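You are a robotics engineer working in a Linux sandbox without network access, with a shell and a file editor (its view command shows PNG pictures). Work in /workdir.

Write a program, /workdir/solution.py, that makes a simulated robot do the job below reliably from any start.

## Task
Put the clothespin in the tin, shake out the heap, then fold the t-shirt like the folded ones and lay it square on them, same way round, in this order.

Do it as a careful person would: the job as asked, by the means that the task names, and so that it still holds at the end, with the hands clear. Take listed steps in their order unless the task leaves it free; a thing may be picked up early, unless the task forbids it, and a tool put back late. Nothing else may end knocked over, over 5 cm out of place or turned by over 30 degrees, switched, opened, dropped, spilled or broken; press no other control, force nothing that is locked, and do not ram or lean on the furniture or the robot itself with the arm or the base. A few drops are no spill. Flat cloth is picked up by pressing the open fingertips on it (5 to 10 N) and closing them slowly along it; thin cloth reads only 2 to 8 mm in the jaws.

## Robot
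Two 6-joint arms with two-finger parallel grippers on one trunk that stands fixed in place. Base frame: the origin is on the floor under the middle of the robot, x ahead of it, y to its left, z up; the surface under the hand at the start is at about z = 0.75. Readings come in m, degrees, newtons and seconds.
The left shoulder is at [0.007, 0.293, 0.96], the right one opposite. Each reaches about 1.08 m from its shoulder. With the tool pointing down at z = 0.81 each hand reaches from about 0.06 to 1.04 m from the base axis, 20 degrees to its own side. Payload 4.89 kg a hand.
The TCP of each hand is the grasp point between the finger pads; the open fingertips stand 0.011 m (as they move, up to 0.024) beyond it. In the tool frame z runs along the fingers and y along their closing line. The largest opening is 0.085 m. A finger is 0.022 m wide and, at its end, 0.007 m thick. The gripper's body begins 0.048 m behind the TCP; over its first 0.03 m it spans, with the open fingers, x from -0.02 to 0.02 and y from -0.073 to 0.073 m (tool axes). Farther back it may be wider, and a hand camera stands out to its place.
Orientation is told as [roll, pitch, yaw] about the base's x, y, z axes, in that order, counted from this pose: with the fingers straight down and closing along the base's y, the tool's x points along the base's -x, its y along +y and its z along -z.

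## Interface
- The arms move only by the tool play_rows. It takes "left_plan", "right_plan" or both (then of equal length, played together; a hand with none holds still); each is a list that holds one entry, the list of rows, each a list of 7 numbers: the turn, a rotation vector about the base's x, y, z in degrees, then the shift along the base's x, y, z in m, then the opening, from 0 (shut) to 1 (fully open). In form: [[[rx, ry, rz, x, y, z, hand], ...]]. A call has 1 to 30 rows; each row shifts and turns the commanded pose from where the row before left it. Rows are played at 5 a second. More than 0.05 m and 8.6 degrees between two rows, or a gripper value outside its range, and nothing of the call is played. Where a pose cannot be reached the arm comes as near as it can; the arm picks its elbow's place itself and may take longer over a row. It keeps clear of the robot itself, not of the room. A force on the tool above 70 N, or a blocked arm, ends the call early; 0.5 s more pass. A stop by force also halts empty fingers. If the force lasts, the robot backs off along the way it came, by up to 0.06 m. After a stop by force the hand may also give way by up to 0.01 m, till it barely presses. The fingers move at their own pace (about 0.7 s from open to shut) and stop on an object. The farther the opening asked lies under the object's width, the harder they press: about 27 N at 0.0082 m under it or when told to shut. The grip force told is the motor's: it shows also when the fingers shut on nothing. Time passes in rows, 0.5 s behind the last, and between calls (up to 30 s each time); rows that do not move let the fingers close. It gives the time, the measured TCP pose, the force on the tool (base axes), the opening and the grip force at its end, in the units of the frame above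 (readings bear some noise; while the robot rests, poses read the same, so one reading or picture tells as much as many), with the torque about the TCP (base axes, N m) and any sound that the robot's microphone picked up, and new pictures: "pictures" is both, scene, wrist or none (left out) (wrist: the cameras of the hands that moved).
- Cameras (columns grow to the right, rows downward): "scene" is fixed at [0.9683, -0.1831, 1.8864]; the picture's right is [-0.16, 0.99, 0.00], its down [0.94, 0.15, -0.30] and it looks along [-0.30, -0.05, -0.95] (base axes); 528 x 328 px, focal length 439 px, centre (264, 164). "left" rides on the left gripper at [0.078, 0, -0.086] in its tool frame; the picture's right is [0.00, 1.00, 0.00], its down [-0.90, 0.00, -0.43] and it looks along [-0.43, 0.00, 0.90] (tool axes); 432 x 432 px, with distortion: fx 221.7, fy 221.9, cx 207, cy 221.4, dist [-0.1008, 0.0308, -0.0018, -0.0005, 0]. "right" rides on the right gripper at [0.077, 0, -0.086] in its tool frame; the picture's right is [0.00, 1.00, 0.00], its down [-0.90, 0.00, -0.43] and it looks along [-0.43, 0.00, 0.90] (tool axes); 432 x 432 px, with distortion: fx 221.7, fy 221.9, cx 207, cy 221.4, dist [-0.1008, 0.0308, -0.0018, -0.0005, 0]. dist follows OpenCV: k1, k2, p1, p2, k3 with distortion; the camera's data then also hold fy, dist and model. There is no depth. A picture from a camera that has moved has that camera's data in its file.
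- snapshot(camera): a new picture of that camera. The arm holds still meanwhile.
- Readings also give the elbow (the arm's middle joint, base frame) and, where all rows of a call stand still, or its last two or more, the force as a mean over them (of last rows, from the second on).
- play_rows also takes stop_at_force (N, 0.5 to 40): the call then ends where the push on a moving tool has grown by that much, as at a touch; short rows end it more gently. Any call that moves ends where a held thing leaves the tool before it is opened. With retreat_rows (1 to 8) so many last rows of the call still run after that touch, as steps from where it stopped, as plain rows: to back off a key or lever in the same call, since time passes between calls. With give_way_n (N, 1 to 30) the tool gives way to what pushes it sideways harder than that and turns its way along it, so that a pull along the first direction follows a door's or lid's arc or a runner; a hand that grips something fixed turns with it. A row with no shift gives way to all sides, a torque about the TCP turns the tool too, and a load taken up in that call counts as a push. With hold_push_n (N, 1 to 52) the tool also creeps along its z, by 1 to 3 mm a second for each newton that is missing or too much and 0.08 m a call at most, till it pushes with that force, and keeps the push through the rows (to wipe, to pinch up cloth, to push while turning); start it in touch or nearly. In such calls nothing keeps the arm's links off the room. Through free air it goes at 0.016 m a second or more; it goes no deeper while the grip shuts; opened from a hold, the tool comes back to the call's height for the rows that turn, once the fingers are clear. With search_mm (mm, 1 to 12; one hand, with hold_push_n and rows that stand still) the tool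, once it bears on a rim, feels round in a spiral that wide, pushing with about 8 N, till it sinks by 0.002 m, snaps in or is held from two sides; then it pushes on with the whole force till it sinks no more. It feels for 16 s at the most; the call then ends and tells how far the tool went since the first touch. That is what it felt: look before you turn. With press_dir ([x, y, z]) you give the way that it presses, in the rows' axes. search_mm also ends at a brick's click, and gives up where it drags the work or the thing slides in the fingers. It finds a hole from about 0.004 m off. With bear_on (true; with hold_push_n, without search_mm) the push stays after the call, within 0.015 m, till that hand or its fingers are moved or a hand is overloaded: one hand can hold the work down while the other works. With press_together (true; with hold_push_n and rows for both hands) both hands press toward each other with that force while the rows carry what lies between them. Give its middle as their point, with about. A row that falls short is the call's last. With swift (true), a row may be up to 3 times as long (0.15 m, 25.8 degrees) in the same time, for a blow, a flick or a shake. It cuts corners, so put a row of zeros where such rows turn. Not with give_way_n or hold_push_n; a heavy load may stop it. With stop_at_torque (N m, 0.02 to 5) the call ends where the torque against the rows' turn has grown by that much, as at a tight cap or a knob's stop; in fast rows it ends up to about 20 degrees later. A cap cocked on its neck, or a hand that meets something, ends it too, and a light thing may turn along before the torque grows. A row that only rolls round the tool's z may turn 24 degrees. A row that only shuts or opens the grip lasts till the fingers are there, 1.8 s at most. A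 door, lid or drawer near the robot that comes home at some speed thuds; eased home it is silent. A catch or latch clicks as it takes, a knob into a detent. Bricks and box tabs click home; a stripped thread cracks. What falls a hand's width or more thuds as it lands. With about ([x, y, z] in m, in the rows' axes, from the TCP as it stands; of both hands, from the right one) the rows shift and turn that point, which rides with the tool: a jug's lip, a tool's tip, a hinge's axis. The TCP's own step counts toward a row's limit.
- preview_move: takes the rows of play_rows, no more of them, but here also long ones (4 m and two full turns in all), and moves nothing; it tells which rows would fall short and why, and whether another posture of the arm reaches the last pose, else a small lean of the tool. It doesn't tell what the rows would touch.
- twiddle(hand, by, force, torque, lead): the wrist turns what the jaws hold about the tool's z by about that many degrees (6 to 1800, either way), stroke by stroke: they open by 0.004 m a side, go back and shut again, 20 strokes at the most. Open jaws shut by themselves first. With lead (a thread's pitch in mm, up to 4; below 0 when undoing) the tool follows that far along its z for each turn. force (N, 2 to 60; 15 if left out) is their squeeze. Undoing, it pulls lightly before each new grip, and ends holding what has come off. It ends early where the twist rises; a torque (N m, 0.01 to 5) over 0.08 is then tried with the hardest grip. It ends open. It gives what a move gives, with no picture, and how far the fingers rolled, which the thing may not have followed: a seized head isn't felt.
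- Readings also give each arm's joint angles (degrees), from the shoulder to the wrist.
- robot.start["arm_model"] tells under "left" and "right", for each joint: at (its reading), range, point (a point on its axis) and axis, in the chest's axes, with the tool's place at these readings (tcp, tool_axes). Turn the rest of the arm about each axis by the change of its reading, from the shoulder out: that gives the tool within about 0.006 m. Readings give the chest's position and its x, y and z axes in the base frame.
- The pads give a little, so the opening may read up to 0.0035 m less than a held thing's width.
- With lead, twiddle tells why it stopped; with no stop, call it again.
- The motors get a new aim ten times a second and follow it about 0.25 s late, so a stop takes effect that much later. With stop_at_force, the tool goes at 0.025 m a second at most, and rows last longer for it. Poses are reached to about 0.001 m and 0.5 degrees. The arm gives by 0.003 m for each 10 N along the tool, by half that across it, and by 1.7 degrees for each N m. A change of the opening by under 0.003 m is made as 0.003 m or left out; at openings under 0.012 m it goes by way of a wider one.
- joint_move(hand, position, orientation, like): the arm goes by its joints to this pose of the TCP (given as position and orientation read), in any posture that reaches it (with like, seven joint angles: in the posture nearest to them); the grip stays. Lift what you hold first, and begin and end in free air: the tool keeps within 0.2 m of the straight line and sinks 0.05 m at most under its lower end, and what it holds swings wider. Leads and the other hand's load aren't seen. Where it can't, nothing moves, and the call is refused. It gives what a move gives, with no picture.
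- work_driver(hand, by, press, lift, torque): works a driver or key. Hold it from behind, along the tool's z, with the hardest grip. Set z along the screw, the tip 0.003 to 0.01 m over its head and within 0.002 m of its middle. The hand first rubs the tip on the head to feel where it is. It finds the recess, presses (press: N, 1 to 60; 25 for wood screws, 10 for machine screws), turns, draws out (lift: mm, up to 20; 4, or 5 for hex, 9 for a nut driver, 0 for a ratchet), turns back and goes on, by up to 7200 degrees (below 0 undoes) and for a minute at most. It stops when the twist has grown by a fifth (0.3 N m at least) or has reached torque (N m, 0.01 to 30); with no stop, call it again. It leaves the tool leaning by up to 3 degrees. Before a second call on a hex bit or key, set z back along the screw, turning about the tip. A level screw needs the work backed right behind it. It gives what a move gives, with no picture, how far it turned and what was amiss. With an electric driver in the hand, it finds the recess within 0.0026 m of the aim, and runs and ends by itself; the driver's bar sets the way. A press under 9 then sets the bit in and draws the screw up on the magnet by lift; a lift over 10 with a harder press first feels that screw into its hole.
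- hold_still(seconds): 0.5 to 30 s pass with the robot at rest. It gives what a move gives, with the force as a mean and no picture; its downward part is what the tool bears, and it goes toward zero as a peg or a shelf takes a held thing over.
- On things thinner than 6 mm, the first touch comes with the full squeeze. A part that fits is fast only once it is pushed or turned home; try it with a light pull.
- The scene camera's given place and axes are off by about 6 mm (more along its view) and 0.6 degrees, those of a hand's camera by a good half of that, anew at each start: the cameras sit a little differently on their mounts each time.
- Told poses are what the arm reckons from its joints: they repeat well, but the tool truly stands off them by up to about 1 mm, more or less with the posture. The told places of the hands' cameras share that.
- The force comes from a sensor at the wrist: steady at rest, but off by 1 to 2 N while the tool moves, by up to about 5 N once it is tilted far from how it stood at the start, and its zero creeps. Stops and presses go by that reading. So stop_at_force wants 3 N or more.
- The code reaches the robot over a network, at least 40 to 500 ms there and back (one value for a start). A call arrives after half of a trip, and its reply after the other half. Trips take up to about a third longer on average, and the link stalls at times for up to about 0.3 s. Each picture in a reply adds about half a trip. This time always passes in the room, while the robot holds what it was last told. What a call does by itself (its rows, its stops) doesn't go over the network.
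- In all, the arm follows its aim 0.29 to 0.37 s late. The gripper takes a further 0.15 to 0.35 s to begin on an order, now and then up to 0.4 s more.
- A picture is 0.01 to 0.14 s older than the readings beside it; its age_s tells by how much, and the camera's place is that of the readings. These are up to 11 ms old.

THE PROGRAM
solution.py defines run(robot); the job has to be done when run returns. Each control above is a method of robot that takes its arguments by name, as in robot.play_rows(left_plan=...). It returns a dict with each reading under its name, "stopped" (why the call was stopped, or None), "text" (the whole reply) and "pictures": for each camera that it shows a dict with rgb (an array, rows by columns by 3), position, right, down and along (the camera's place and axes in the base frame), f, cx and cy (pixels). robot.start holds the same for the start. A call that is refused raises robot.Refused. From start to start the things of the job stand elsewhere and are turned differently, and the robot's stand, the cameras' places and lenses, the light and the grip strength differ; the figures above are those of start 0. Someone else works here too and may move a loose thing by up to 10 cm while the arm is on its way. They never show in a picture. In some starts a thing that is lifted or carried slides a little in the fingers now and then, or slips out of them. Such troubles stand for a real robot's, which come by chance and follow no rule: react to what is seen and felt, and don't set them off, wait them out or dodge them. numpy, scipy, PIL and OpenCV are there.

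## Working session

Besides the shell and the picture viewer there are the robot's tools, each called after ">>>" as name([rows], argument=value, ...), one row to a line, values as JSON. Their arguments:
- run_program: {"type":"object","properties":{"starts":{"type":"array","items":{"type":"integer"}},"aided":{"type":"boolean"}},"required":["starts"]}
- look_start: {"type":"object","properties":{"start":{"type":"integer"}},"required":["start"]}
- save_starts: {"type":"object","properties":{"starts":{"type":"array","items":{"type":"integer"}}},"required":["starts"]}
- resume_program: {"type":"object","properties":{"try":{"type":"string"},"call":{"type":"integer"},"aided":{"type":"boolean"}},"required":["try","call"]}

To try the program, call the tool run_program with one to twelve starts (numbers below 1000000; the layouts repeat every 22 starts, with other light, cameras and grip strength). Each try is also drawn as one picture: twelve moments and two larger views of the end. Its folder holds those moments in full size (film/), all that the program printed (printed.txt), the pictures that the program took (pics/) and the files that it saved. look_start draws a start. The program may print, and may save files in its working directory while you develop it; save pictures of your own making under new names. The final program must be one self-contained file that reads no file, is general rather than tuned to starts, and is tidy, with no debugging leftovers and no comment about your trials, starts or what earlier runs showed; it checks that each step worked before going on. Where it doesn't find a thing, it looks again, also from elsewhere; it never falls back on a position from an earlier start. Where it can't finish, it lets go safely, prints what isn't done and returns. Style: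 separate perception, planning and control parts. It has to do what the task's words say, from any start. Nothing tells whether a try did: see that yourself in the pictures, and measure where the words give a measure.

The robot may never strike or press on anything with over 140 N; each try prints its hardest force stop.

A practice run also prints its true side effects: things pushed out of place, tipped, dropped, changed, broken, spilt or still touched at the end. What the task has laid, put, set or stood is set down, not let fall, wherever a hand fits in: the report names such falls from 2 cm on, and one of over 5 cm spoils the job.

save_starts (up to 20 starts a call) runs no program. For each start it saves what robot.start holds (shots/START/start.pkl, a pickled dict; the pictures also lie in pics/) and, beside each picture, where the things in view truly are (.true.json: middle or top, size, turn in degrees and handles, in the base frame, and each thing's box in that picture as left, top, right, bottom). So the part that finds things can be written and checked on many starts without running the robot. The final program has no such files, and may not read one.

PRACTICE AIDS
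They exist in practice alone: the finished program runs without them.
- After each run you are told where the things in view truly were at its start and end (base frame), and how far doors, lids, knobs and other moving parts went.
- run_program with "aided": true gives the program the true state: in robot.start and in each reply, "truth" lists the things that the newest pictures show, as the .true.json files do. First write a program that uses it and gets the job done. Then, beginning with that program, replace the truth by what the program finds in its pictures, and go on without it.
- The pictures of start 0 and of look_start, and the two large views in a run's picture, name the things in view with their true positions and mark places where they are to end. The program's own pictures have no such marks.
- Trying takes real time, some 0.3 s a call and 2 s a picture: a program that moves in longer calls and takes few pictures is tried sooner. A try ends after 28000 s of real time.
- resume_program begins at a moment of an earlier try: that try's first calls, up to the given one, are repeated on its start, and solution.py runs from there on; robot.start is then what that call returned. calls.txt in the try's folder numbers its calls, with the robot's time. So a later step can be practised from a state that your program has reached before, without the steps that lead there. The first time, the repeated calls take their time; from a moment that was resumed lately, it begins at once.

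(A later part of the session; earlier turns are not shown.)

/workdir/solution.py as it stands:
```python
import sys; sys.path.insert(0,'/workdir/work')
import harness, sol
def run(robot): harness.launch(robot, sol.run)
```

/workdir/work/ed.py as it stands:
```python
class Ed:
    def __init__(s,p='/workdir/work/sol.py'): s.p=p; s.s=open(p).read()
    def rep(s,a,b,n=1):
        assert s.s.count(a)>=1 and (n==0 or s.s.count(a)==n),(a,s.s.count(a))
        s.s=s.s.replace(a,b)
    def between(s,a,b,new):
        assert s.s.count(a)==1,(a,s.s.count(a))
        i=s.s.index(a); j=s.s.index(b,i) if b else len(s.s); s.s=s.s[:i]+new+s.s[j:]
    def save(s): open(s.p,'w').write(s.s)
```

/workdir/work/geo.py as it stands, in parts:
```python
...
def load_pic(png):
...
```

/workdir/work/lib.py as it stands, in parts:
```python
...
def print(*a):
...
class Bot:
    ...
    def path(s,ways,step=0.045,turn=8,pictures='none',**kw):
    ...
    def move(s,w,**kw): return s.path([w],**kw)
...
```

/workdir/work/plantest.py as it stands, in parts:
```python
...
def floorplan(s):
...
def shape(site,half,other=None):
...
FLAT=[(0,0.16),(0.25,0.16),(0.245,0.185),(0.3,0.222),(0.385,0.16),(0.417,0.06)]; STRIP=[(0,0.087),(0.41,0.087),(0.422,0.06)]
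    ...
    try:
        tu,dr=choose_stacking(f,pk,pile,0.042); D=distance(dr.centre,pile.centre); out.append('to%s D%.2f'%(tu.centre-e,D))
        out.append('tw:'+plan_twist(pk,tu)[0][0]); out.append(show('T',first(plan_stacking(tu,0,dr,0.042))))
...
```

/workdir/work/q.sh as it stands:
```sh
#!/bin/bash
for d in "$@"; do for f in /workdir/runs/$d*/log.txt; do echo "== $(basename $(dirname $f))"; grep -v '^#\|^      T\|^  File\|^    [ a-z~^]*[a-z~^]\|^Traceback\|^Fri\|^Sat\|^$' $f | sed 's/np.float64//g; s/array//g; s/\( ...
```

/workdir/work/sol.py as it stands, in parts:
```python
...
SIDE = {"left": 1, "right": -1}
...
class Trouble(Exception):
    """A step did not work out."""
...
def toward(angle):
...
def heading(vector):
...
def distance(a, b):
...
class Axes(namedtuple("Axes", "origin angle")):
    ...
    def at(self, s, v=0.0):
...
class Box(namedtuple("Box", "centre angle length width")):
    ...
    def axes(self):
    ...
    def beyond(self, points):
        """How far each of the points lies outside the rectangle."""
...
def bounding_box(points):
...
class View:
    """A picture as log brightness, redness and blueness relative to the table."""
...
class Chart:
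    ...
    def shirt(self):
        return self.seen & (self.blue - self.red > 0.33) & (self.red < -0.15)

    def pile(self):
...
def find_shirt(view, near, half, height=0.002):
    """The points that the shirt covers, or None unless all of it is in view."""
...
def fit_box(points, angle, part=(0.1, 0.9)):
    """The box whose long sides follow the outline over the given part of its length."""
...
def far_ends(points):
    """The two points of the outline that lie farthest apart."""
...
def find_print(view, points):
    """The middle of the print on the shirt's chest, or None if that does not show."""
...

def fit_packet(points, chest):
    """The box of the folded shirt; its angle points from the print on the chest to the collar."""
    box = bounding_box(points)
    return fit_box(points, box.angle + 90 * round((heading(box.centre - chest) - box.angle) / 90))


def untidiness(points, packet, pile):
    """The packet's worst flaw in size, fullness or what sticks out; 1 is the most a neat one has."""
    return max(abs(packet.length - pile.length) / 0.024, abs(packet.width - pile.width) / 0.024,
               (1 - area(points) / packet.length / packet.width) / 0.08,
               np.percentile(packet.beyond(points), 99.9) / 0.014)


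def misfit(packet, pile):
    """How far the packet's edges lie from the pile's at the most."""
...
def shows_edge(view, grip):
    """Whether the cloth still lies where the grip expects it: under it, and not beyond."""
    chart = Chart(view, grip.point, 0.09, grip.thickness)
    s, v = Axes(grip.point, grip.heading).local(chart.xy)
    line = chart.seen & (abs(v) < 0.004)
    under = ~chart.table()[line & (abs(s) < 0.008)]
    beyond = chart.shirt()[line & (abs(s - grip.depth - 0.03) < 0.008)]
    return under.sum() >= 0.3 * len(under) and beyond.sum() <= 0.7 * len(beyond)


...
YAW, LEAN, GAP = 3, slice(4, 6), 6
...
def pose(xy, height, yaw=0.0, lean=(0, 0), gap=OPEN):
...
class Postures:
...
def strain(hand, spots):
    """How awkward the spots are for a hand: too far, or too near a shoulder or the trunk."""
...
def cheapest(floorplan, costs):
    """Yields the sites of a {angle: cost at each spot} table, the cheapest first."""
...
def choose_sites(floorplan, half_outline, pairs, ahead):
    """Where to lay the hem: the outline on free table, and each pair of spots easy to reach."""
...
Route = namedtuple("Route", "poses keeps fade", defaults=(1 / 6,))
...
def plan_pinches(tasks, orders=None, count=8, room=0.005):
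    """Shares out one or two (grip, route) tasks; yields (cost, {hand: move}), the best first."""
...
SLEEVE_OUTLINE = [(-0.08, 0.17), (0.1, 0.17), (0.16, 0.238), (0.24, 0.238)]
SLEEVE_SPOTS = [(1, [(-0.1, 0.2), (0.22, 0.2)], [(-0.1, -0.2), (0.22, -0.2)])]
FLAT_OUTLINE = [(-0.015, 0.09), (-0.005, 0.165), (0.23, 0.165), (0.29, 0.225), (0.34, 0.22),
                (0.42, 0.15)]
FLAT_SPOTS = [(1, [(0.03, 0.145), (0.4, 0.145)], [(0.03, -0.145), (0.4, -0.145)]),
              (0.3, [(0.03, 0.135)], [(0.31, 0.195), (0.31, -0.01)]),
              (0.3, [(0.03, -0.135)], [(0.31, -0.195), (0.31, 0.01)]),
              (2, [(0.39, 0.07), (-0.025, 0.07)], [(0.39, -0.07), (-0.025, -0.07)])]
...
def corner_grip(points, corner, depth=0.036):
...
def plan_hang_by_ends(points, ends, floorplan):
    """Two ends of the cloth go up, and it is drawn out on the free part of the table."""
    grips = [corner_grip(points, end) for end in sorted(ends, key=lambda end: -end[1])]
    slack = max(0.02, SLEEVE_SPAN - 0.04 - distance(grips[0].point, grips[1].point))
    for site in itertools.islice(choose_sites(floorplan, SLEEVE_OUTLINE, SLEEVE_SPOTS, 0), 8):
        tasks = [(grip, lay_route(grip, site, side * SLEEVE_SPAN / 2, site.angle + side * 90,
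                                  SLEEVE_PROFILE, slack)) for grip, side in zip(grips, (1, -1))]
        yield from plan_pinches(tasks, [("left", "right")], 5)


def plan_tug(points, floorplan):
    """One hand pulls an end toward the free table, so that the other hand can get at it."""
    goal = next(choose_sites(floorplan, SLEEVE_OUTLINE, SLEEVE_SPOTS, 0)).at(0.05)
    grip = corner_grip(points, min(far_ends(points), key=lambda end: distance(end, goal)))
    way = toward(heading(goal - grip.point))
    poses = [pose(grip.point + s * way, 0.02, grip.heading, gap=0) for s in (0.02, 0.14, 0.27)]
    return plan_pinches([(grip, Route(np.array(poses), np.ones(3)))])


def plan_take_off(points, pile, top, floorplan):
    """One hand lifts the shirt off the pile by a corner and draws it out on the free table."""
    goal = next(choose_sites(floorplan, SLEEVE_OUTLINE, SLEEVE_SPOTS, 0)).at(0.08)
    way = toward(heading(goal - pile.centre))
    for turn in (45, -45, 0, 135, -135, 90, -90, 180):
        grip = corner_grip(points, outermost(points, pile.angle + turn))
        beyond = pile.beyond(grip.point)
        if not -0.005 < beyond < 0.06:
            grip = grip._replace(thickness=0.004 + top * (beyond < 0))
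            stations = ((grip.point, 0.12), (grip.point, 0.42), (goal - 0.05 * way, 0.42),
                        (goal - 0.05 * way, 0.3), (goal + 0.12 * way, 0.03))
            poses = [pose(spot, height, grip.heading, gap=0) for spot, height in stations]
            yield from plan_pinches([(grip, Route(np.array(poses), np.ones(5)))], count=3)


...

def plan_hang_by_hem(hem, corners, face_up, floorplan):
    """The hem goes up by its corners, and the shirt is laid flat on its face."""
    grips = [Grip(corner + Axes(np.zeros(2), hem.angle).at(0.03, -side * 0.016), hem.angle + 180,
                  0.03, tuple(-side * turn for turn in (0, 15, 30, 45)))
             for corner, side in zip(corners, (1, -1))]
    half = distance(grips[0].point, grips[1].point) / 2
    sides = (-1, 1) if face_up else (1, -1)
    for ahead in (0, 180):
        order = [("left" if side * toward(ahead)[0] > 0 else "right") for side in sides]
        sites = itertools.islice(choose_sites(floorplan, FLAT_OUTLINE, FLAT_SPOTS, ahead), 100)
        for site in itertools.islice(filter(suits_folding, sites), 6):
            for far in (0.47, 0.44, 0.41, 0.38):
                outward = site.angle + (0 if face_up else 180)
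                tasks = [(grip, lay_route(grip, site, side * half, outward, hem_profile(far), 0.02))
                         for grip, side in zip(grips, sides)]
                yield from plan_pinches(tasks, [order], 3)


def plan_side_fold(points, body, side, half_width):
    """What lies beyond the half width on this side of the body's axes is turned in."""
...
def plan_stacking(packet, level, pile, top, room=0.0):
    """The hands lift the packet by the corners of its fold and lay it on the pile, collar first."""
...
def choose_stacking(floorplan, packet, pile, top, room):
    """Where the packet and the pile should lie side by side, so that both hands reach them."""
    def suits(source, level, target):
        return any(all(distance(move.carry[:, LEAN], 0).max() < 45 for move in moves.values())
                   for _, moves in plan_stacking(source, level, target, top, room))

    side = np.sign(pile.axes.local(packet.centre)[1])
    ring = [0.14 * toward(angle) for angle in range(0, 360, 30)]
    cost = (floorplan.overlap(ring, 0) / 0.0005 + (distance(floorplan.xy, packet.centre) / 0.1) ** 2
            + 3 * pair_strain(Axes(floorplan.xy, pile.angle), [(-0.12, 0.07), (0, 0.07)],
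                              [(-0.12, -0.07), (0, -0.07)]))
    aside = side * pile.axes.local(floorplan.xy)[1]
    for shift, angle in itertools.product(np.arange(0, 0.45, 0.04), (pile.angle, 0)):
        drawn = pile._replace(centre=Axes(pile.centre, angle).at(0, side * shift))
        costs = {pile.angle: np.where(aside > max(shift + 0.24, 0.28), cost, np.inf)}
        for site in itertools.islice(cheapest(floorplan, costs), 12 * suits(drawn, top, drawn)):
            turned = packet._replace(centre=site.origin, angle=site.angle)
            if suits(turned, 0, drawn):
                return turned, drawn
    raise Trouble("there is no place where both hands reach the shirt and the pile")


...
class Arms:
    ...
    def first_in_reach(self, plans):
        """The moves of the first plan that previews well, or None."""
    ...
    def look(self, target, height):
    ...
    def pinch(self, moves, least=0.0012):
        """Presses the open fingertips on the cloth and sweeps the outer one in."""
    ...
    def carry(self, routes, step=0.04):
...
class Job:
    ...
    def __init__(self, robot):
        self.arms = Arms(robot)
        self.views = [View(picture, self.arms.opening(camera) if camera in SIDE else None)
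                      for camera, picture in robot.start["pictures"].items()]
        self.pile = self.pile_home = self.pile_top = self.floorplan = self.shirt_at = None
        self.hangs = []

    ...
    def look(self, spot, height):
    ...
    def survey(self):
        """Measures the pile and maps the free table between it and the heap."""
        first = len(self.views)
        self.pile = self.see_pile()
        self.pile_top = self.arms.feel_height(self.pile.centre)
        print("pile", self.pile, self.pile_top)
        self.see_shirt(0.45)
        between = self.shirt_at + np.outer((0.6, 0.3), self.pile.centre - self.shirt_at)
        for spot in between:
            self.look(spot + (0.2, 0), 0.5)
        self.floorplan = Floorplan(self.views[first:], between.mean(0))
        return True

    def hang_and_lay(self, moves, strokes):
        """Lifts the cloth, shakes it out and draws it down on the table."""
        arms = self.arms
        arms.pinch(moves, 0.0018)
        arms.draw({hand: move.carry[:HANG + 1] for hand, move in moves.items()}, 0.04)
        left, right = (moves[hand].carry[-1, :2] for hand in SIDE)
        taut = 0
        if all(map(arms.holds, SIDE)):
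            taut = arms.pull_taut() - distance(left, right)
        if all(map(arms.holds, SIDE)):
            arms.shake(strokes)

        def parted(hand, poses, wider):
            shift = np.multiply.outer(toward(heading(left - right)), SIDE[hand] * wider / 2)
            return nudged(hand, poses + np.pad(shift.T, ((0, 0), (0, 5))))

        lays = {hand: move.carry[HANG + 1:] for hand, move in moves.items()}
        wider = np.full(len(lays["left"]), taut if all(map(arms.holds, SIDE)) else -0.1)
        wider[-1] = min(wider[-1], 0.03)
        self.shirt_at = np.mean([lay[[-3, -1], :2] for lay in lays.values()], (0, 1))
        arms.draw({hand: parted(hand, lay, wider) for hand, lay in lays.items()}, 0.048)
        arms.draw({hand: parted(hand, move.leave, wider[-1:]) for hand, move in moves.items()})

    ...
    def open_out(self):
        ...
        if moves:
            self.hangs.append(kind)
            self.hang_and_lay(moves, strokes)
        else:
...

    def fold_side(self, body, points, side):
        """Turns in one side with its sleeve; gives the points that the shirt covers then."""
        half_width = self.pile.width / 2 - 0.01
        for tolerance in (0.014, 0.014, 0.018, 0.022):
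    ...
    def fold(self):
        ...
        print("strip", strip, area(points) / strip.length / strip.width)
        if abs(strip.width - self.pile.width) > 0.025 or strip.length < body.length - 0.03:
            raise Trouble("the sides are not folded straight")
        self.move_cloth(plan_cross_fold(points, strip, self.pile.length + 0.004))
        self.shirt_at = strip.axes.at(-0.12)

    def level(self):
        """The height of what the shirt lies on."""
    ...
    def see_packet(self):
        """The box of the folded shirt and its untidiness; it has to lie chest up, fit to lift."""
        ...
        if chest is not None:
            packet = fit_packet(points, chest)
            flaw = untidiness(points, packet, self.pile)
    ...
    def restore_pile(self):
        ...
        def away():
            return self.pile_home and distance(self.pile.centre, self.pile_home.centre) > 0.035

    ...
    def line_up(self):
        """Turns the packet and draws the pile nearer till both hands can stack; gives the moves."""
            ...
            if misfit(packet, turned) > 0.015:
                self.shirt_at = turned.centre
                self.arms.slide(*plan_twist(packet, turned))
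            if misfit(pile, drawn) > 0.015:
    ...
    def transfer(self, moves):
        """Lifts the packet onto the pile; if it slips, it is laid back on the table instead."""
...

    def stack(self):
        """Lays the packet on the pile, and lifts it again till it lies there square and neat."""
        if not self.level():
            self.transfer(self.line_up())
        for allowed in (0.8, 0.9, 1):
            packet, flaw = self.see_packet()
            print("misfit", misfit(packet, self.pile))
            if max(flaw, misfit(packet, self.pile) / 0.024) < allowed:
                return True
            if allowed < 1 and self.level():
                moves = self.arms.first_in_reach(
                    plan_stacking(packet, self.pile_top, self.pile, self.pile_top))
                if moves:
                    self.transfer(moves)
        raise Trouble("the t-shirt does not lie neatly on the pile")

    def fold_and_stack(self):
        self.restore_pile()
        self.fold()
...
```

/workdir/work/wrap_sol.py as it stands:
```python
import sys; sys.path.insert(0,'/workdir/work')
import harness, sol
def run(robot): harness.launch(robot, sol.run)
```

View /workdir/work/o.png

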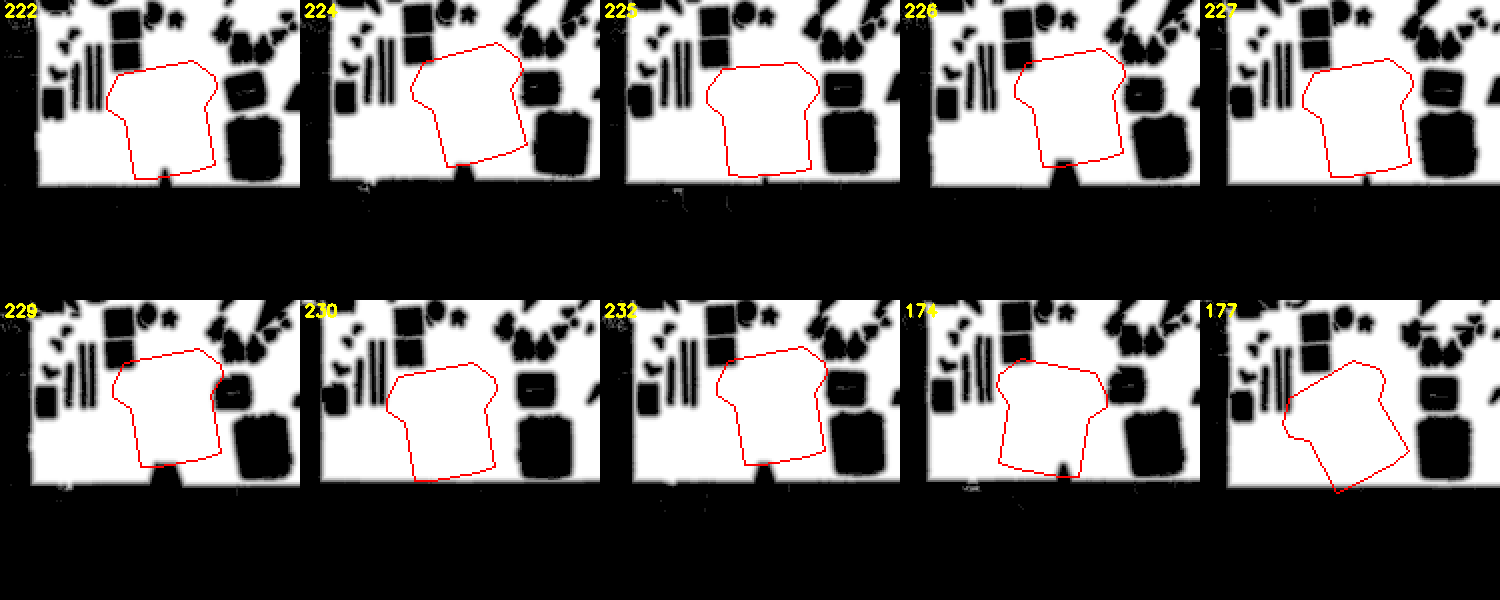

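```bash
cd /workdir/work && cat > e2.py <<'EOF'
from ed import Ed
e=Ed()
e.rep("        return self.seen & (self.blue - self.red > 0.33) & (self.red < -0.15)",
      "        return self.seen & (self.blue - self.red > 0.33) & (self.red < -0.15) & (self.blue > -0.06)")
e.rep('''    beyond = chart.shirt()[line & (abs(s - grip.depth - 0.03) < 0.008)]
    return under.sum() >= 0.3 * len(under) and beyond.sum() <= 0.7 * len(beyond)''',
'''    beyond = chart.shirt()[line & (abs(s - grip.depth - 0.022) < 0.016)]
    return under.sum() >= 0.3 * len(under) and beyond.sum() <= 0.85 * len(beyond)''')
e.rep('''        for spot in between:
            self.look(spot + (0.2, 0), 0.5)
''','''        for spot in (*between + (0.2, 0), between.mean(0)):
            self.look(spot, 0.5)
''')
e.rep('''    for site in itertools.islice(choose_sites(floorplan, SLEEVE_OUTLINE, SLEEVE_SPOTS, 0), 8):''',
'''    sites = choose_sites(floorplan, SLEEVE_OUTLINE, SLEEVE_SPOTS, 0)
    for site, count in zip(sites, (16, 8, 4, 4, 2, 2, 2, 2)):''')
e.rep('''        yield from plan_pinches(tasks, [("left", "right")], 5)''','''        yield from plan_pinches(tasks, [("left", "right")], count)''')
e.between('def plan_tug(','def plan_take_off(','''def plan_tug(points, floorplan):
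    """One hand pulls an end toward the free table, so that the other hand can get at it."""
    goal = next(choose_sites(floorplan, SLEEVE_OUTLINE, SLEEVE_SPOTS, 0)).at(0.05)
    for end in sorted(far_ends(points), key=lambda end: distance(end, goal)):
        grip = corner_grip(points, end)
        way = toward(heading(goal - grip.point))
        poses = [pose(grip.point + s * way, 0.02, grip.heading, gap=0) for s in (0.02, 0.14, 0.27)]
        for hand in sorted(SIDE, key=lambda hand: strain(hand, grip.point)):
            yield from plan_pinches([(grip, Route(np.array(poses), np.ones(3)))], [(hand,)], 4)


''')
e.rep('''def plan_hang_by_hem(''','''def hands_for_side_folds(site):
    """How many hands could work on the left and on the right side fold there, added up."""
    plans = (plan_side_fold(np.array([site.at(s, side * v) for s, v in FLAT_OUTLINE]), site, side,
                            0.08) for side in (1, -1))
    return sum(len(next(plan, (0, {}))[1]) for plan in plans)


def plan_hang_by_hem(''')
e.rep('''        for site in itertools.islice(filter(suits_folding, sites), 6):
''','''        sites = itertools.islice(filter(suits_folding, sites), 6)
        for site in sorted(sites, key=hands_for_side_folds, reverse=True):
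''')
e.between('    def suits(source, level, target):','    side = np.sign(pile.axes','''    def suits(source, level, target, turns):
        return all(any(all(distance(move.carry[:, LEAN], 0).max() < 45 for move in moves.values())
                       for _, moves in plan_stacking(
                           source, level, target._replace(angle=target.angle + turn), top, room))
                   for turn in turns)

''')
e.rep('''        for site in itertools.islice(cheapest(floorplan, costs), 12 * suits(drawn, top, drawn)):
            turned = packet._replace(centre=site.origin, angle=site.angle)
            if suits(turned, 0, drawn):
''','''        turns = (6, -6) if shift else (0,)    # a pile that is pushed also turns a little
        sites = itertools.islice(cheapest(floorplan, costs), 12 * suits(drawn, top, drawn, turns))
        for site in sites:
            turned = packet._replace(centre=site.origin, angle=site.angle)
            if suits(turned, 0, drawn, turns):
''')
e.rep('''        arms.pinch(moves, 0.0018)
''','')
e.rep('''            self.hangs.append(kind)
''','''            self.arms.pinch(moves, 0.0018)
            self.hangs.append(kind)
''')
e.rep('''"""Lifts the cloth, shakes it out''','''"""Lifts the pinched cloth, shakes it out''')
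e.rep("half_width = self.pile.width / 2 - 0.01","half_width = self.pile.width / 2 - 0.009")
e.rep("if abs(strip.width - self.pile.width) > 0.025 or","if abs(strip.width + 0.01 - self.pile.width) > 0.032 or")
e.rep("self.pile_home.centre) > 0.035","self.pile_home.centre) > 0.028")
e.between('def fit_packet(','def untidiness(','''def fit_packet(points, chest):
    """The box of the folded shirt; its angle points from the print on the chest to the collar."""
    box = bounding_box(points)
    return fit_box(points, box.angle + 90 * round((heading(box.centre - chest) - box.angle) / 90))


''')
e.between('    def stack(self):','    def fold_and_stack(self):','''    def stack(self):
        """Lays the packet on the pile, and lifts it again if it is neat but does not lie square."""
        if not self.level():
            self.transfer(self.line_up())
        for lifts_left in (2, 1, 0):
            packet, flaw = self.see_packet()
            print("misfit", misfit(packet, self.pile))
            if flaw > 1.05 or not self.level():
                break
            if misfit(packet, self.pile) < (0.023 if lifts_left else 0.026):
                return True
            plans = plan_stacking(packet, self.pile_top, self.pile, self.pile_top)
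            moves = lifts_left and self.arms.first_in_reach(plans)
            if moves:
                self.transfer(moves)
        raise Trouble("the t-shirt does not lie neatly on the pile")

''')
e.save()
EOF
python3 e2.py && sed -i 's/choose_stacking(f,pk,pile,0.042)/choose_stacking(f,pk,pile,0.042,0.008)/' plantest.py && (python3 plantest.py 0 1 2 3 4 5 6 7 9 10 > st1.txt &  python3 plantest.py 11 12 13 14 15 16 19 20 21 > st2.txt; wait); cat st1.txt st2.txt | sed 's/,e[0-9]*//g' | cut -c1-260; python3 - <<'EOF'
import sys; sys.path.insert(0,'/workdir/work')
from geo import *; import sol, numpy as np,glob
# print / leaves of packet 229 #356
d='/workdir/runs/048_start229'
snaps=[l for l in open(d+'/log.txt') if 'snapshot' in l]
fs=[f for f in sorted(glob.glob(d+'/pics/*.png')) if '/000_' not in f]
for n in (340,356):
    k=[i for i,l in enumerate(snaps) if l.startswith('#%d '%n)][0]
    v=sol.View(load_pic(fs[k]),0.085); p=sol.find_shirt(v,(0.5,-0.06),0.3,0.06); c=sol.find_print(v,p); print(sol.bounding_box(p),c,sol.fit_packet(p,c))
EOF
```

```text
0 L1:l+0,l0/r-0,l0 [ 0.13 -0.52]+5 L2:l+0,l0/r+0,l0 far0.47 [ 0.07 -0.6 ]+30 S1:r+0,l0/l+0,l0 S-1:r+0,l0 X:l+0,l28/r-45,l35 to[ 0.17 -0.41] D0.20 tw:r T:l+0,l10/r+0,l0 push:r,[0. 0.],y93 push:r,[0. 0.],y-87 peg:r,l0 21s
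1 L1:l+0,l0/r+0,l0 [ 0.12 -0.52]+5 L2:l+0,l0/r-0,l0 far0.47 [ 0.07 -0.56]+30 S1:r-0,l0 S-1:r+0,l0 X:l+15,l28/r-15,l20 to[ 0.16 -0.25] D0.36 tw:r T:l+0,l10/r+0,l0 push:r,[0. 0.],y91 push:r,[0. 0.],y-89 peg:r,l0 22s
2 L1:l+0,l0/r+0,l10 [ 0.13 -0.52]+5 L2:l+0,l0/r+0,l0 far0.47 [ 0.06 -0.54]+10 S1:l-0,l0/r+0,l10 S-1:l-0,l0/r+0,l0 X:l+15,l20/r-15,l28 to[ 0.17 -0.53] D0.04 tw:r T:l+0,l10/r+0,l0 push:r,[0. 0.],y93 push:r,[0. 0.],y-87 peg:r,l0 14s
3 L1:l-0,l10/r+0,l10 [ 0.17 -0.51]+0 L2:l+0,l0/r+0,l0 far0.47 [ 0.07 -0.58]+10 S1:r-0,l0/l+0,l0 S-1:r-0,l0/l+0,l0 X:l+15,l0/r+0,l0 to[ 0.19 -0.43] D0.20 tw:l T:l+0,l0/r+0,l0 push:r,[0. 0.],y99 push:r,[0. 0.],y-81 peg:r,l0 24s
4 L1:l+0,l0/r+15,l48 [ 0.24 -0.56]+10 L2:l+0,l0/r+0,l0 far0.47 [ 0.09 -0.62]+15 S1:r+0,l0/l+0,l0 S-1:r+0,l0/l+0,l0 X:l+0,l0/r+0,l0 to[ 0.19 -0.61] D0.04 tw:l T:l-0,l0/r+0,l0 push:r,[8. 7.],y86 push:r,[0. 0.],y-94 peg:r,l0 17s
5 L1:l+0,l0/r+0,l10 [ 0.16 -0.52]+0 L2:l+0,l0/r+0,l0 far0.47 [ 0.05 -0.56]+5 S1:r+0,l0/l+0,l0 S-1:r-0,l0/l+0,l0 X:l+0,l0/r+0,l0 to[ 0.17 -0.55] D0.00 tw:r T:l+0,l10/r+0,l0 peg:r,l0 11s
6 L1:l-0,l0/r+0,l0 [ 0.13 -0.51]+0 L2:l+0,l0/r+0,l0 far0.47 [ 0.05 -0.54]+5 S1:l+0,l0/r+0,l0 S-1:l-0,l0/r+0,l0 X:l+0,l20/r+0,l0 to[ 0.17 -0.53] D0.12 tw:r T:l-20,l20/r-0,l0 push:r,[0. 0.],y97 push:r,[0. 0.],y-83 peg:r,l0 27s
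7 L1:l+0,l0/r-0,l0 [ 0.15 -0.52]+0 L2:l+0,l0/r+0,l0 far0.47 [ 0.05 -0.57]+5 S1:l+0,l0/r+0,l0 S-1:l-0,l0/r+0,l0 X:l+0,l10/r+0,l0 to[ 0.17 -0.56] D0.00 tw:r T:l+0,l20/r+0,l10 peg:r,l0 10s
9 tug:l-0,l0 [ 0.14 -0.45]-15 L2:l+0,l0/r+0,l0 far0.47 [ 0.07 -0.58]+10 S1:r-0,l0/l+0,l0 S-1:r-0,l0/l+0,l0 X:l-0,l0/r-30,l35 to[ 0.17 -0.57] D0.00 tw:l T:l-0,l0/r-0,l0 peg:l,l0 38s
10 L1:l+0,l0/r-0,l0 [ 0.11 -0.52]+0 L2:l+0,l0/r+0,l0 far0.47 [ 0.04 -0.53]+10 S1:r-0,l0/l+0,l0 S-1:l-0,l10/r+0,l10 X:l+15,l35/r-30,l28 to[ 0.17 -0.49] D0.16 tw:r T:l+0,l10/r+0,l0 push:r,[0. 0.],y91 push:r,[0. 0.],y-89 peg:r,l0 19s
11 L1:l-0,l0/r-0,l0 [ 0.11 -0.5 ]+0 L2:l+0,l0/r+0,l0 far0.47 [ 0.03 -0.5 ]+5 S1:r+0,l0/l+0,l0 S-1:l+0,l0/r+0,l0 X:l+30,l42/r-30,l48 to[ 0.17 -0.48] D0.16 tw:r T:l+0,l0/r-0,l0 push:r,[0. 0.],y95 push:r,[0. 0.],y-85 peg:r,l0 14s
12 L1:l+0,l0/r+0,l10 [ 0.2  -0.52]+0 L2:l+0,l0/r+0,l0 far0.47 [ 0.07 -0.59]+10 S1:l-0,l0/r+0,l0 S-1:l-0,l0/r+0,l0 X:l-0,l0/r+0,l0 to[ 0.17 -0.57] D0.08 tw:r T:l-20,l28/r+0,l0 push:r,[0. 0.],y93 push:r,[0. 0.],y-87 peg:r,l0 78s
13 L1:l+0,l0/r-0,l0 [ 0.11 -0.5 ]+0 L2:l+0,l0/r+0,l0 far0.47 [ 0.06 -0.54]+10 S1:l-0,l0/r+0,l0 S-1:l-0,l0/r+0,l0 X:l+0,l20/r+0,l0 to[ 0.17 -0.53] D0.08 tw:r T:l+0,l10/r+0,l0 push:r,[0. 0.],y97 push:r,[0. 0.],y-83 peg:r,l0 12s
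14 L1:l+0,l0/r+0,l10 [ 0.13 -0.51]+0 L2:l+0,l0/r+0,l0 far0.47 [ 0.05 -0.54]+5 S1:r+0,l0/l+0,l0 S-1:l-0,l0/r+0,l0 X:l+0,l0/r+0,l0 to[ 0.17 -0.53] D0.08 tw:r T:l-20,l28/r+0,l0 push:r,[0. 0.],y93 push:r,[0. 0.],y-87 peg:r,l0 47s
15 L1:l+0,l0/r-0,l0 [ 0.19 -0.49]-5 L2:l+0,l0/r-0,l0 far0.47 [ 0.04 -0.51]+5 S1:r+0,l0/l+0,l0 S-1:l+0,l0/r+0,l0 X:l+0,l0/r+0,l0 to[ 0.17 -0.5 ] D0.00 tw:r T:l+0,l0/r+0,l0 peg:r,l0 12s
16 L1:l+0,l0/r+0,l10 [ 0.22 -0.52]+5 L2:l+0,l0/r+0,l0 far0.47 [ 0.05 -0.54]+5 S1:r+0,l0/l+0,l0 S-1:l+0,l0/r+0,l0 X:l+0,l20/r-15,l28 to[ 0.17 -0.53] D0.00 tw:r T:l+0,l0/r+0,l0 peg:r,l0 12s
19 L1:l-0,l0/r+0,l0 [ 0.2  -0.52]+0 L2:l+0,l0/r+0,l0 far0.47 [ 0.05 -0.56]+5 S1:r+0,l0/l+0,l0 S-1:l-0,l0/r+0,l0 X:l+0,l0/r+0,l0 to[ 0.17 -0.55] D0.00 tw:r T:l+0,l0/r+0,l0 peg:r,l0 14s
20 tug:l-0,l0 [ 0.14 -0.46]-15 L2:l+0,l0/r+0,l0 far0.44 [ 0.11 -0.62]+15 S1:r-15,l0/l+0,l10 S-1:l+0,l0/r+0,l0 X:l-0,l0/r-45,l42 to[ 0.19 -0.61] D0.00 tw:l T:l-0,l0/r+0,l0 peg:l,l0 103s
21 L1:l-0,l0/r+0,l0 [ 0.2  -0.48]-5 L2:l-0,l0/r+0,l0 far0.47 [ 0.04 -0.49]+0 S1:l+0,l0/r+0,l0 S-1:l+0,l0/r+0,l0 X:l+0,l10/r+0,l0 to[ 0.17 -0.49] D0.00 tw:r T:l+0,l10/r+0,l0 peg:r,l0 10s
Box(centre=array([ 0.49898463, -0.04887694]), angle=7.125030517578125, length=0.23516987264156342, width=0.22847199440002441) [ 0.47699628 -0.0717477 ] Box(centre=array([ 0.49669582, -0.05371393]), angle=np.float64(9.665001437426127), length=np.float64(0.2310659623558263), width=np.float64(0.20861666327284714))
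Box(centre=array([ 0.509 , -0.0585]), angle=180.0, length=0.23399999737739563, width=0.22500000894069672) [ 0.48380107 -0.08602072] Box(centre=array([ 0.50236892, -0.06317759]), angle=np.float64(93.14859384581807), length=np.float64(0.22013765839570987), width=np.float64(0.21939191360202565))
```

```bash
cd /workdir/work && cat > e3.py <<'EOF'
from ed import Ed
e=Ed()
e.between('def fit_packet(','def untidiness(','''def fit_packet(points, chest, expected):
    """The folded shirt's box, pointing to the collar: away from the print, about as expected."""
    box = bounding_box(points)
    collar = heading(box.centre - chest + 0.015 * toward(expected))
    return fit_box(points, box.angle + 90 * round((collar - box.angle) / 90))


''')
e.rep("packet = fit_packet(points, chest)","packet = fit_packet(points, chest, self.collar)")
e.rep("        self.shirt_at = strip.axes.at(-0.12)","        self.shirt_at, self.collar = strip.axes.at(-0.12), strip.angle + 180")
e.rep("                self.shirt_at = turned.centre\n","                self.shirt_at, self.collar = turned.centre, turned.angle\n")
e.rep("""        self.pile = self.pile_home = self.pile_top = self.floorplan = self.shirt_at = None
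""","""        self.pile = self.pile_home = self.pile_top = self.floorplan = None
        self.shirt_at = self.collar = None
""")
e.save()
EOF
python3 e3.py; cat > t.py <<'EOF'
from plantest import *
for s in (0,1):
    f,th,e=floorplan(s)
    sites=itertools.islice(choose_sites(f,FLAT_OUTLINE,FLAT_SPOTS,0),100)
    for site in itertools.islice(filter(suits_folding,sites),12):
        print(s,site.origin-e,site.angle,hands_for_side_folds(site),[len(next(plan_side_fold(shape(site,FLAT),site,sd,0.085))[1]) for sd in (1,-1)],flush=True)
EOF
python3 t.py
```

```text
0 [ 0.07 -0.58] 25 2 [2, 1]
0 [ 0.07 -0.6 ] 30 3 [2, 1]
0 [ 0.06 -0.57] 20 2 [2, 1]
0 [ 0.04 -0.52] 10 3 [2, 2]
0 [ 0.05 -0.54] 15 3 [2, 2]
0 [ 0.05 -0.57] 25 3 [2, 1]
0 [ 0.05 -0.6 ] 25 2 [2, 1]
0 [ 0.06 -0.54] 20 4 [2, 2]
0 [ 0.07 -0.57] 30 3 [2, 1]
0 [ 0.07 -0.56] 25 3 [2, 1]
0 [ 0.08 -0.6 ] 25 2 [1, 1]
0 [ 0.04 -0.49] 10 4 [2, 2]
1 [ 0.07 -0.56] 30 2 [1, 1]
1 [ 0.07 -0.58] 30 2 [1, 1]
1 [ 0.06 -0.55] 25 2 [1, 1]
1 [ 0.06 -0.57] 25 2 [1, 1]
1 [ 0.06 -0.53] 25 2 [2, 1]
1 [ 0.07 -0.53] 30 2 [2, 1]
1 [ 0.06 -0.6 ] 30 2 [1, 1]
1 [ 0.05 -0.57] 30 2 [1, 1]
1 [ 0.09 -0.57] 30 2 [1, 1]
1 [ 0.09 -0.6 ] 30 2 [1, 1]
1 [ 0.05 -0.5 ] 25 3 [2, 1]
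1 [ 0.05 -0.54] 20 2 [1, 1]
```

```bash
cd /workdir/work && sed -i 's/sites = itertools.islice(filter(suits_folding, sites), 6)/sites = itertools.islice(filter(suits_folding, sites), 8)/' sol.py && python3 -c "import sol" && cp wrap_sol.py ../solution.py; cat > qq.sh <<'EOF'
#!/bin/bash
/workdir/work/q.sh "$@" | grep -v "stopped in row\|draw<slide" | sed 's/centre=//; s/angle=//; s/length=//; s/width=//; s/origin=//; s/Box//; s/Axes//; s/[()]//g; s/  \* //' | cut -c1-150
EOF
chmod +x qq.sh
```

```text
(no output)
```

>>> run_program(starts=[233,234,235,236,239,241,244,251], aided=true)

```text
start 233: the program ran to its end; ended at 255 s after 159 calls; force stops 0; side effects: sponge tipped; sponge was pushed out of place; picture: runs/049_start233/film.png
truly, at the start (base frame, m): clothespin middle [0.629, -0.221, 0.758], turned -104.0 degrees; peg tin top [0.815, -0.473, 0.754], turned -81.0 degrees; blue t-shirt middle [0.592, 0.205, 0.782], its own corners (two of the hem, then the upper outer ends) [[0.595, 0.126, 0.751], [0.588, 0.198, 0.751], [0.691, 0.252, 0.751], [0.514, 0.152, 0.751]], the middle of its top edge [0.616, 0.288, 0.755], 21% lying open; sponge middle [0.77, 0.3, 0.766]; folded t-shirt middle [0.601, -0.563, 0.781], turned -83.0 degrees; pencil middle [0.85, 0.21, 0.754], turned -2.0 degrees; folded t-shirt middle [0.603, -0.567, 0.76], turned -86.0 degrees; rose stem middle [0.88, 0.12, 0.752], turned 0.0 degrees; rose stem middle [0.88, 0.155, 0.752], turned 2.0 degrees
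truly, at the end (base frame, m): clothespin middle [0.807, -0.475, 0.762], turned -81.0 degrees; peg tin top [0.815, -0.473, 0.754], turned -81.0 degrees; blue t-shirt middle [0.587, -0.546, 0.805], its own corners (two of the hem, then the upper outer ends) [[0.659, -0.495, 0.798], [0.665, -0.572, 0.803], [0.618, -0.595, 0.805], [0.616, -0.5, 0.804]], the middle of its top edge [0.704, -0.528, 0.793], 31% lying open; folded t-shirt middle [0.591, -0.541, 0.781], turned -83.0 degrees; folded t-shirt middle [0.593, -0.54, 0.76], turned -85.0 degrees; sponge middle [0.775, 0.277, 0.783]; tin middle [0.815, -0.473, 0.767], turned -81.0 degrees

start 234: the program ran to its end; ended at 274 s after 172 calls; force stops 0; side effects: none; picture: runs/049_start234/film.png
truly, at the start (base frame, m): clothespin middle [0.43, -0.148, 0.758], turned -93.0 degrees; peg tin top [0.658, -0.435, 0.754], turned -87.0 degrees; blue t-shirt middle [0.4, 0.307, 0.782], its own corners (two of the hem, then the upper outer ends) [[0.41, 0.229, 0.751], [0.396, 0.3, 0.751], [0.494, 0.364, 0.751], [0.327, 0.247, 0.751]], the middle of its top edge [0.416, 0.392, 0.755], 21% lying open; sponge middle [0.62, 0.35, 0.766]; pencil middle [0.7, 0.26, 0.754], turned -2.0 degrees; rose stem middle [0.73, 0.17, 0.752], turned 0.0 degrees; rose stem middle [0.73, 0.205, 0.752], turned 2.0 degrees; tin middle [0.658, -0.435, 0.767], turned -87.0 degrees; folded t-shirt middle [0.454, -0.475, 0.781], turned -87.0 degrees; paper offcut middle [0.751, 0.333, 0.75], its own corners [[0.731, 0.34, 0.75], [0.747, 0.303, 0.75], [0.75, 0.302, 0.75], [0.77, 0.358, 0.75]], 100% lying open; folded t-shirt middle [0.455, -0.482, 0.76], turned -90.0 degrees
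truly, at the end (base frame, m): clothespin middle [0.657, -0.436, 0.762], turned -88.0 degrees; peg tin top [0.658, -0.435, 0.754], turned -87.0 degrees; blue t-shirt middle [0.441, -0.471, 0.805], its own corners (two of the hem, then the upper outer ends) [[0.558, -0.418, 0.801], [0.551, -0.489, 0.805], [0.456, -0.486, 0.807], [0.408, -0.434, 0.801]], the middle of its top edge [0.536, -0.472, 0.799], 27% lying open; folded t-shirt middle [0.449, -0.462, 0.781], turned -86.0 degrees; sponge middle [0.62, 0.35, 0.766]; folded t-shirt middle [0.453, -0.461, 0.76], turned -87.0 degrees; tin middle [0.658, -0.435, 0.767], turned -87.0 degrees; pencil middle [0.7, 0.26, 0.754], turned -2.0 degrees; paper offcut middle [0.751, 0.333, 0.75], its own corners [[0.731, 0.34, 0.75], [0.747, 0.303, 0.75], [0.75, 0.302, 0.75], [0.77, 0.358, 0.75]], 100% lying open; wide three-petal cone middle [0.832, -0.404, 0.768], its own corners [[0.797, -0.37, 0.766], [0.804, -0.443, 0.759], [0.823, -0.443, 0.78], [0.858, -0.398, 0.753]], 49% lying open; rose stem middle [0.73, 0.205, 0.752], turned 2.0 degrees; narrow three-petal cone middle [0.829, -0.486, 0.777], its own corners [[0.803, -0.457, 0.752], [0.817, -0.524, 0.752], [0.854, -0.514, 0.752], [0.859, -0.459, 0.751]], 67% lying open; rose stem middle [0.73, 0.17, 0.752], turned 0.0 degrees

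start 235: the program ran to its end; ended at 287 s after 174 calls; force stops 0; side effects: none; picture: runs/049_start235/film.png
truly, at the start (base frame, m): clothespin middle [0.627, -0.093, 0.758], turned 98.0 degrees; peg tin top [0.814, -0.408, 0.754], turned -85.0 degrees; blue t-shirt middle [0.558, 0.277, 0.782], its own corners (two of the hem, then the upper outer ends) [[0.56, 0.198, 0.751], [0.554, 0.27, 0.751], [0.658, 0.324, 0.751], [0.479, 0.225, 0.751]], the middle of its top edge [0.583, 0.36, 0.755], 21% lying open; folded t-shirt middle [0.601, -0.344, 0.781], turned -82.0 degrees; folded t-shirt middle [0.603, -0.348, 0.76], turned -84.0 degrees; sponge middle [0.77, 0.4, 0.766]
truly, at the end (base frame, m): clothespin middle [0.816, -0.407, 0.762], turned 95.0 degrees; peg tin top [0.814, -0.408, 0.754], turned -85.0 degrees; blue t-shirt middle [0.595, -0.343, 0.805], its own corners (two of the hem, then the upper outer ends) [[0.669, -0.302, 0.801], [0.684, -0.362, 0.803], [0.621, -0.373, 0.807], [0.591, -0.284, 0.808]], the middle of its top edge [0.708, -0.318, 0.793], 29% lying open; folded t-shirt middle [0.601, -0.344, 0.781], turned -82.0 degrees; folded t-shirt middle [0.603, -0.348, 0.76], turned -84.0 degrees; sponge middle [0.77, 0.4, 0.766]; tin middle [0.814, -0.408, 0.767], turned -85.0 degrees
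truly, parts that move: glue gun trigger slides from 0 (shut) to 12 (open) mm: -0 at the start, -0 to -0 on the way, -0 at the end

start 236: the program ran to its end; ended at 234 s after 147 calls; force stops 0; side effects: none; picture: runs/049_start236/film.png
truly, at the start (base frame, m): clothespin middle [0.671, -0.03, 0.758], turned -22.0 degrees; peg tin top [0.857, -0.327, 0.754], turned -89.0 degrees; blue t-shirt middle [0.598, 0.355, 0.782], its own corners (two of the hem, then the upper outer ends) [[0.6, 0.276, 0.751], [0.594, 0.348, 0.751], [0.698, 0.402, 0.751], [0.52, 0.302, 0.751]], the middle of its top edge [0.623, 0.438, 0.755], 21% lying open; folded t-shirt middle [0.644, -0.341, 0.781], turned -87.0 degrees; folded t-shirt middle [0.645, -0.348, 0.76], turned -89.0 degrees; sponge middle [0.82, 0.45, 0.766]; pencil middle [0.9, 0.36, 0.754], turned -2.0 degrees; rose stem middle [0.93, 0.305, 0.752], turned 2.0 degrees; rose stem middle [0.93, 0.27, 0.752], turned 0.0 degrees
truly, at the end (base frame, m): clothespin middle [0.859, -0.328, 0.762], turned -90.0 degrees; peg tin top [0.857, -0.327, 0.754], turned -89.0 degrees; blue t-shirt middle [0.634, -0.344, 0.807], its own corners (two of the hem, then the upper outer ends) [[0.701, -0.328, 0.8], [0.706, -0.379, 0.796], [0.653, -0.403, 0.8], [0.658, -0.302, 0.803]], the middle of its top edge [0.751, -0.336, 0.793], 28% lying open; folded t-shirt middle [0.644, -0.341, 0.781], turned -87.0 degrees; folded t-shirt middle [0.645, -0.348, 0.76], turned -89.0 degrees; sponge middle [0.82, 0.45, 0.766]
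truly, parts that move: glue gun trigger slides from 0 (shut) to 12 (open) mm: -0 at the start, -0 to -0 on the way, -0 at the end

start 239: the program ran to its end; ended at 232 s after 160 calls; force stops 0; side effects: none; picture: runs/049_start239/film.png
truly, at the start (base frame, m): clothespin middle [0.52, -0.049, 0.758], turned -2.0 degrees; peg tin top [0.757, -0.349, 0.754], turned -95.0 degrees; blue t-shirt middle [0.52, 0.316, 0.782], its own corners (two of the hem, then the upper outer ends) [[0.542, 0.239, 0.751], [0.518, 0.308, 0.751], [0.606, 0.386, 0.751], [0.457, 0.245, 0.751]], the middle of its top edge [0.524, 0.403, 0.755], 21% lying open; sponge middle [0.72, 0.45, 0.766]; pencil middle [0.8, 0.36, 0.754], turned -2.0 degrees; folded t-shirt middle [0.546, -0.368, 0.781], turned -92.0 degrees; folded t-shirt middle [0.545, -0.379, 0.76], turned -94.0 degrees; rose stem middle [0.83, 0.305, 0.752], turned 2.0 degrees; rose stem middle [0.83, 0.27, 0.752], turned 0.0 degrees; paper offcut middle [0.851, 0.433, 0.75], its own corners [[0.831, 0.44, 0.75], [0.847, 0.403, 0.75], [0.85, 0.402, 0.75], [0.87, 0.458, 0.75]], 100% lying open; tin middle [0.757, -0.349, 0.767], turned -95.0 degrees; paper offcut middle [0.957, 0.412, 0.75], its own corners [[0.927, 0.401, 0.75], [0.929, 0.398, 0.75], [0.97, 0.396, 0.75], [0.973, 0.439, 0.75]], 100% lying open
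truly, at the end (base frame, m): clothespin middle [0.757, -0.35, 0.762], turned 85.0 degrees; peg tin top [0.757, -0.349, 0.754], turned -95.0 degrees; blue t-shirt middle [0.54, -0.368, 0.808], its own corners (two of the hem, then the upper outer ends) [[0.63, -0.345, 0.8], [0.612, -0.407, 0.805], [0.57, -0.413, 0.804], [0.534, -0.319, 0.8]], the middle of its top edge [0.652, -0.365, 0.793], 27% lying open; folded t-shirt middle [0.546, -0.368, 0.781], turned -92.0 degrees; folded t-shirt middle [0.545, -0.379, 0.76], turned -94.0 degrees; sponge middle [0.72, 0.45, 0.766]; tin middle [0.757, -0.349, 0.767], turned -95.0 degrees; pencil middle [0.8, 0.36, 0.754], turned -2.0 degrees

start 241: the program ran to its end; ended at 230 s after 147 calls; force stops 0; side effects: none; picture: runs/049_start241/film.png
truly, at the start (base frame, m): clothespin middle [0.554, -0.205, 0.758], turned -13.0 degrees; peg tin top [0.769, -0.456, 0.754], turned -90.0 degrees; blue t-shirt middle [0.518, 0.18, 0.782], its own corners (two of the hem, then the upper outer ends) [[0.533, 0.102, 0.751], [0.516, 0.173, 0.751], [0.61, 0.241, 0.751], [0.449, 0.116, 0.751]], the middle of its top edge [0.531, 0.266, 0.755], 21% lying open; sponge middle [0.72, 0.3, 0.766]; pencil middle [0.8, 0.21, 0.754], turned -2.0 degrees; folded t-shirt middle [0.553, -0.428, 0.781], turned -86.0 degrees; paper offcut middle [0.851, 0.283, 0.75], its own corners [[0.831, 0.291, 0.75], [0.847, 0.253, 0.75], [0.85, 0.252, 0.75], [0.87, 0.308, 0.75]], 100% lying open; rose stem middle [0.83, 0.155, 0.752], turned 2.0 degrees; rose stem middle [0.83, 0.12, 0.752], turned 0.0 degrees; folded t-shirt middle [0.555, -0.435, 0.76], turned -89.0 degrees; tin middle [0.769, -0.456, 0.767], turned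 -90.0 degrees; paper offcut middle [0.956, 0.262, 0.75], its own corners [[0.927, 0.251, 0.75], [0.929, 0.248, 0.75], [0.97, 0.246, 0.75], [0.973, 0.289, 0.75]], 100% lying open; wide three-petal cone middle [0.932, -0.453, 0.768], its own corners [[0.897, -0.42, 0.766], [0.905, -0.493, 0.759], [0.923, -0.493, 0.78], [0.958, -0.447, 0.753]], 49% lying open; narrow three-petal cone middle [0.929, -0.536, 0.777], its own corners [[0.903, -0.507, 0.752], [0.917, -0.574, 0.752], [0.954, -0.564, 0.752], [0.96, -0.509, 0.751]], 67% lying open; paper offcut middle [1.008, 0.216, 0.75], its own corners [[0.983, 0.235, 0.75], [1.017, 0.185, 0.75], [1.02, 0.187, 0.75], [1.025, 0.228, 0.75]], 100% lying open; paper square middle [0.92, 0.01, 0.751], its own corners [[0.867, 0.056, 0.75], [0.874, -0.043, 0.751], [0.973, -0.036, 0.75], [0.966, 0.063, 0.751]], 100% lying open
truly, at the end (base frame, m): clothespin middle [0.763, -0.458, 0.762], turned -90.0 degrees; peg tin top [0.769, -0.456, 0.754], turned -90.0 degrees; blue t-shirt middle [0.551, -0.428, 0.805], its own corners (two of the hem, then the upper outer ends) [[0.629, -0.401, 0.803], [0.627, -0.45, 0.799], [0.556, -0.475, 0.8], [0.577, -0.395, 0.807]], the middle of its top edge [0.665, -0.426, 0.793], 29% lying open; folded t-shirt middle [0.553, -0.428, 0.781], turned -86.0 degrees; folded t-shirt middle [0.555, -0.435, 0.76], turned -89.0 degrees; sponge middle [0.72, 0.3, 0.766]; tin middle [0.769, -0.456, 0.767], turned -90.0 degrees
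truly, parts that move: glue gun trigger slides from 0 (shut) to 12 (open) mm: -0 at the start, -0 to -0 on the way, -0 at the end

start 244: the program ran to its end; ended at 246 s after 164 calls; force stops 0; side effects: none; picture: runs/049_start244/film.png
truly, at the start (base frame, m): clothespin middle [0.665, -0.111, 0.758], turned -148.0 degrees; peg tin top [0.868, -0.422, 0.754], turned -77.0 degrees; blue t-shirt middle [0.642, 0.311, 0.782], its own corners (two of the hem, then the upper outer ends) [[0.645, 0.232, 0.751], [0.638, 0.304, 0.751], [0.741, 0.358, 0.751], [0.564, 0.258, 0.751]], the middle of its top edge [0.666, 0.394, 0.755], 20% lying open; folded t-shirt middle [0.653, -0.455, 0.781], turned -87.0 degrees; folded t-shirt middle [0.655, -0.461, 0.76], turned -89.0 degrees; sponge middle [0.82, 0.35, 0.766]
truly, at the end (base frame, m): clothespin middle [0.868, -0.421, 0.762], turned -77.0 degrees; peg tin top [0.868, -0.422, 0.754], turned -77.0 degrees; blue t-shirt middle [0.639, -0.458, 0.806], its own corners (two of the hem, then the upper outer ends) [[0.709, -0.435, 0.799], [0.695, -0.473, 0.807], [0.681, -0.533, 0.799], [0.657, -0.427, 0.801]], the middle of its top edge [0.758, -0.455, 0.796], 28% lying open; folded t-shirt middle [0.653, -0.455, 0.781], turned -87.0 degrees; folded t-shirt middle [0.655, -0.461, 0.76], turned -89.0 degrees; sponge middle [0.821, 0.351, 0.766]
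truly, parts that move: glue gun trigger slides from 0 (shut) to 12 (open) mm: -0 at the start, -0 to -0 on the way, -0 at the end

start 251: the program ran to its end; ended at 309 s after 184 calls; force stops 0; side effects: none; picture: runs/049_start251/film.png
truly, at the start (base frame, m): clothespin middle [0.488, 0.305, 0.758], turned 102.0 degrees; peg tin top [0.711, 0.053, 0.754], turned -91.0 degrees; blue t-shirt middle [0.479, 0.763, 0.782], its own corners (two of the hem, then the upper outer ends) [[0.478, 0.683, 0.751], [0.475, 0.756, 0.751], [0.581, 0.805, 0.751], [0.399, 0.713, 0.751]], the middle of its top edge [0.507, 0.845, 0.755], 20% lying open; folded t-shirt middle [0.506, -0.065, 0.781], turned -85.0 degrees; folded t-shirt middle [0.508, -0.071, 0.76], turned -87.0 degrees; tin middle [0.711, 0.053, 0.767], turned -91.0 degrees
truly, at the end (base frame, m): clothespin middle [0.711, 0.052, 0.762], turned 90.0 degrees; peg tin top [0.711, 0.053, 0.754], turned -91.0 degrees; blue t-shirt middle [0.505, -0.063, 0.805], its own corners (two of the hem, then the upper outer ends) [[0.585, -0.019, 0.804], [0.581, -0.09, 0.801], [0.513, -0.085, 0.797], [0.503, 0.006, 0.8]], the middle of its top edge [0.622, -0.052, 0.791], 30% lying open; glue nozzle middle [0.93, -0.396, 0.919], turned to 120.0 degrees (shut 0.0, open 120.0); folded t-shirt middle [0.506, -0.065, 0.781], turned -85.0 degrees; glue bottle collar middle [0.93, -0.396, 0.9], turned -128.0 degrees; folded t-shirt middle [0.508, -0.071, 0.76], turned -87.0 degrees
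truly, parts that move: glue nozzle turns from 0 (shut) to 120 (open) degrees: 120 at the start, 120 to 120 on the way, 120 at the end; glue gun trigger slides from 0 (shut) to 12 (open) mm: -0 at the start, -0 to -0 on the way, -0 at the end
```

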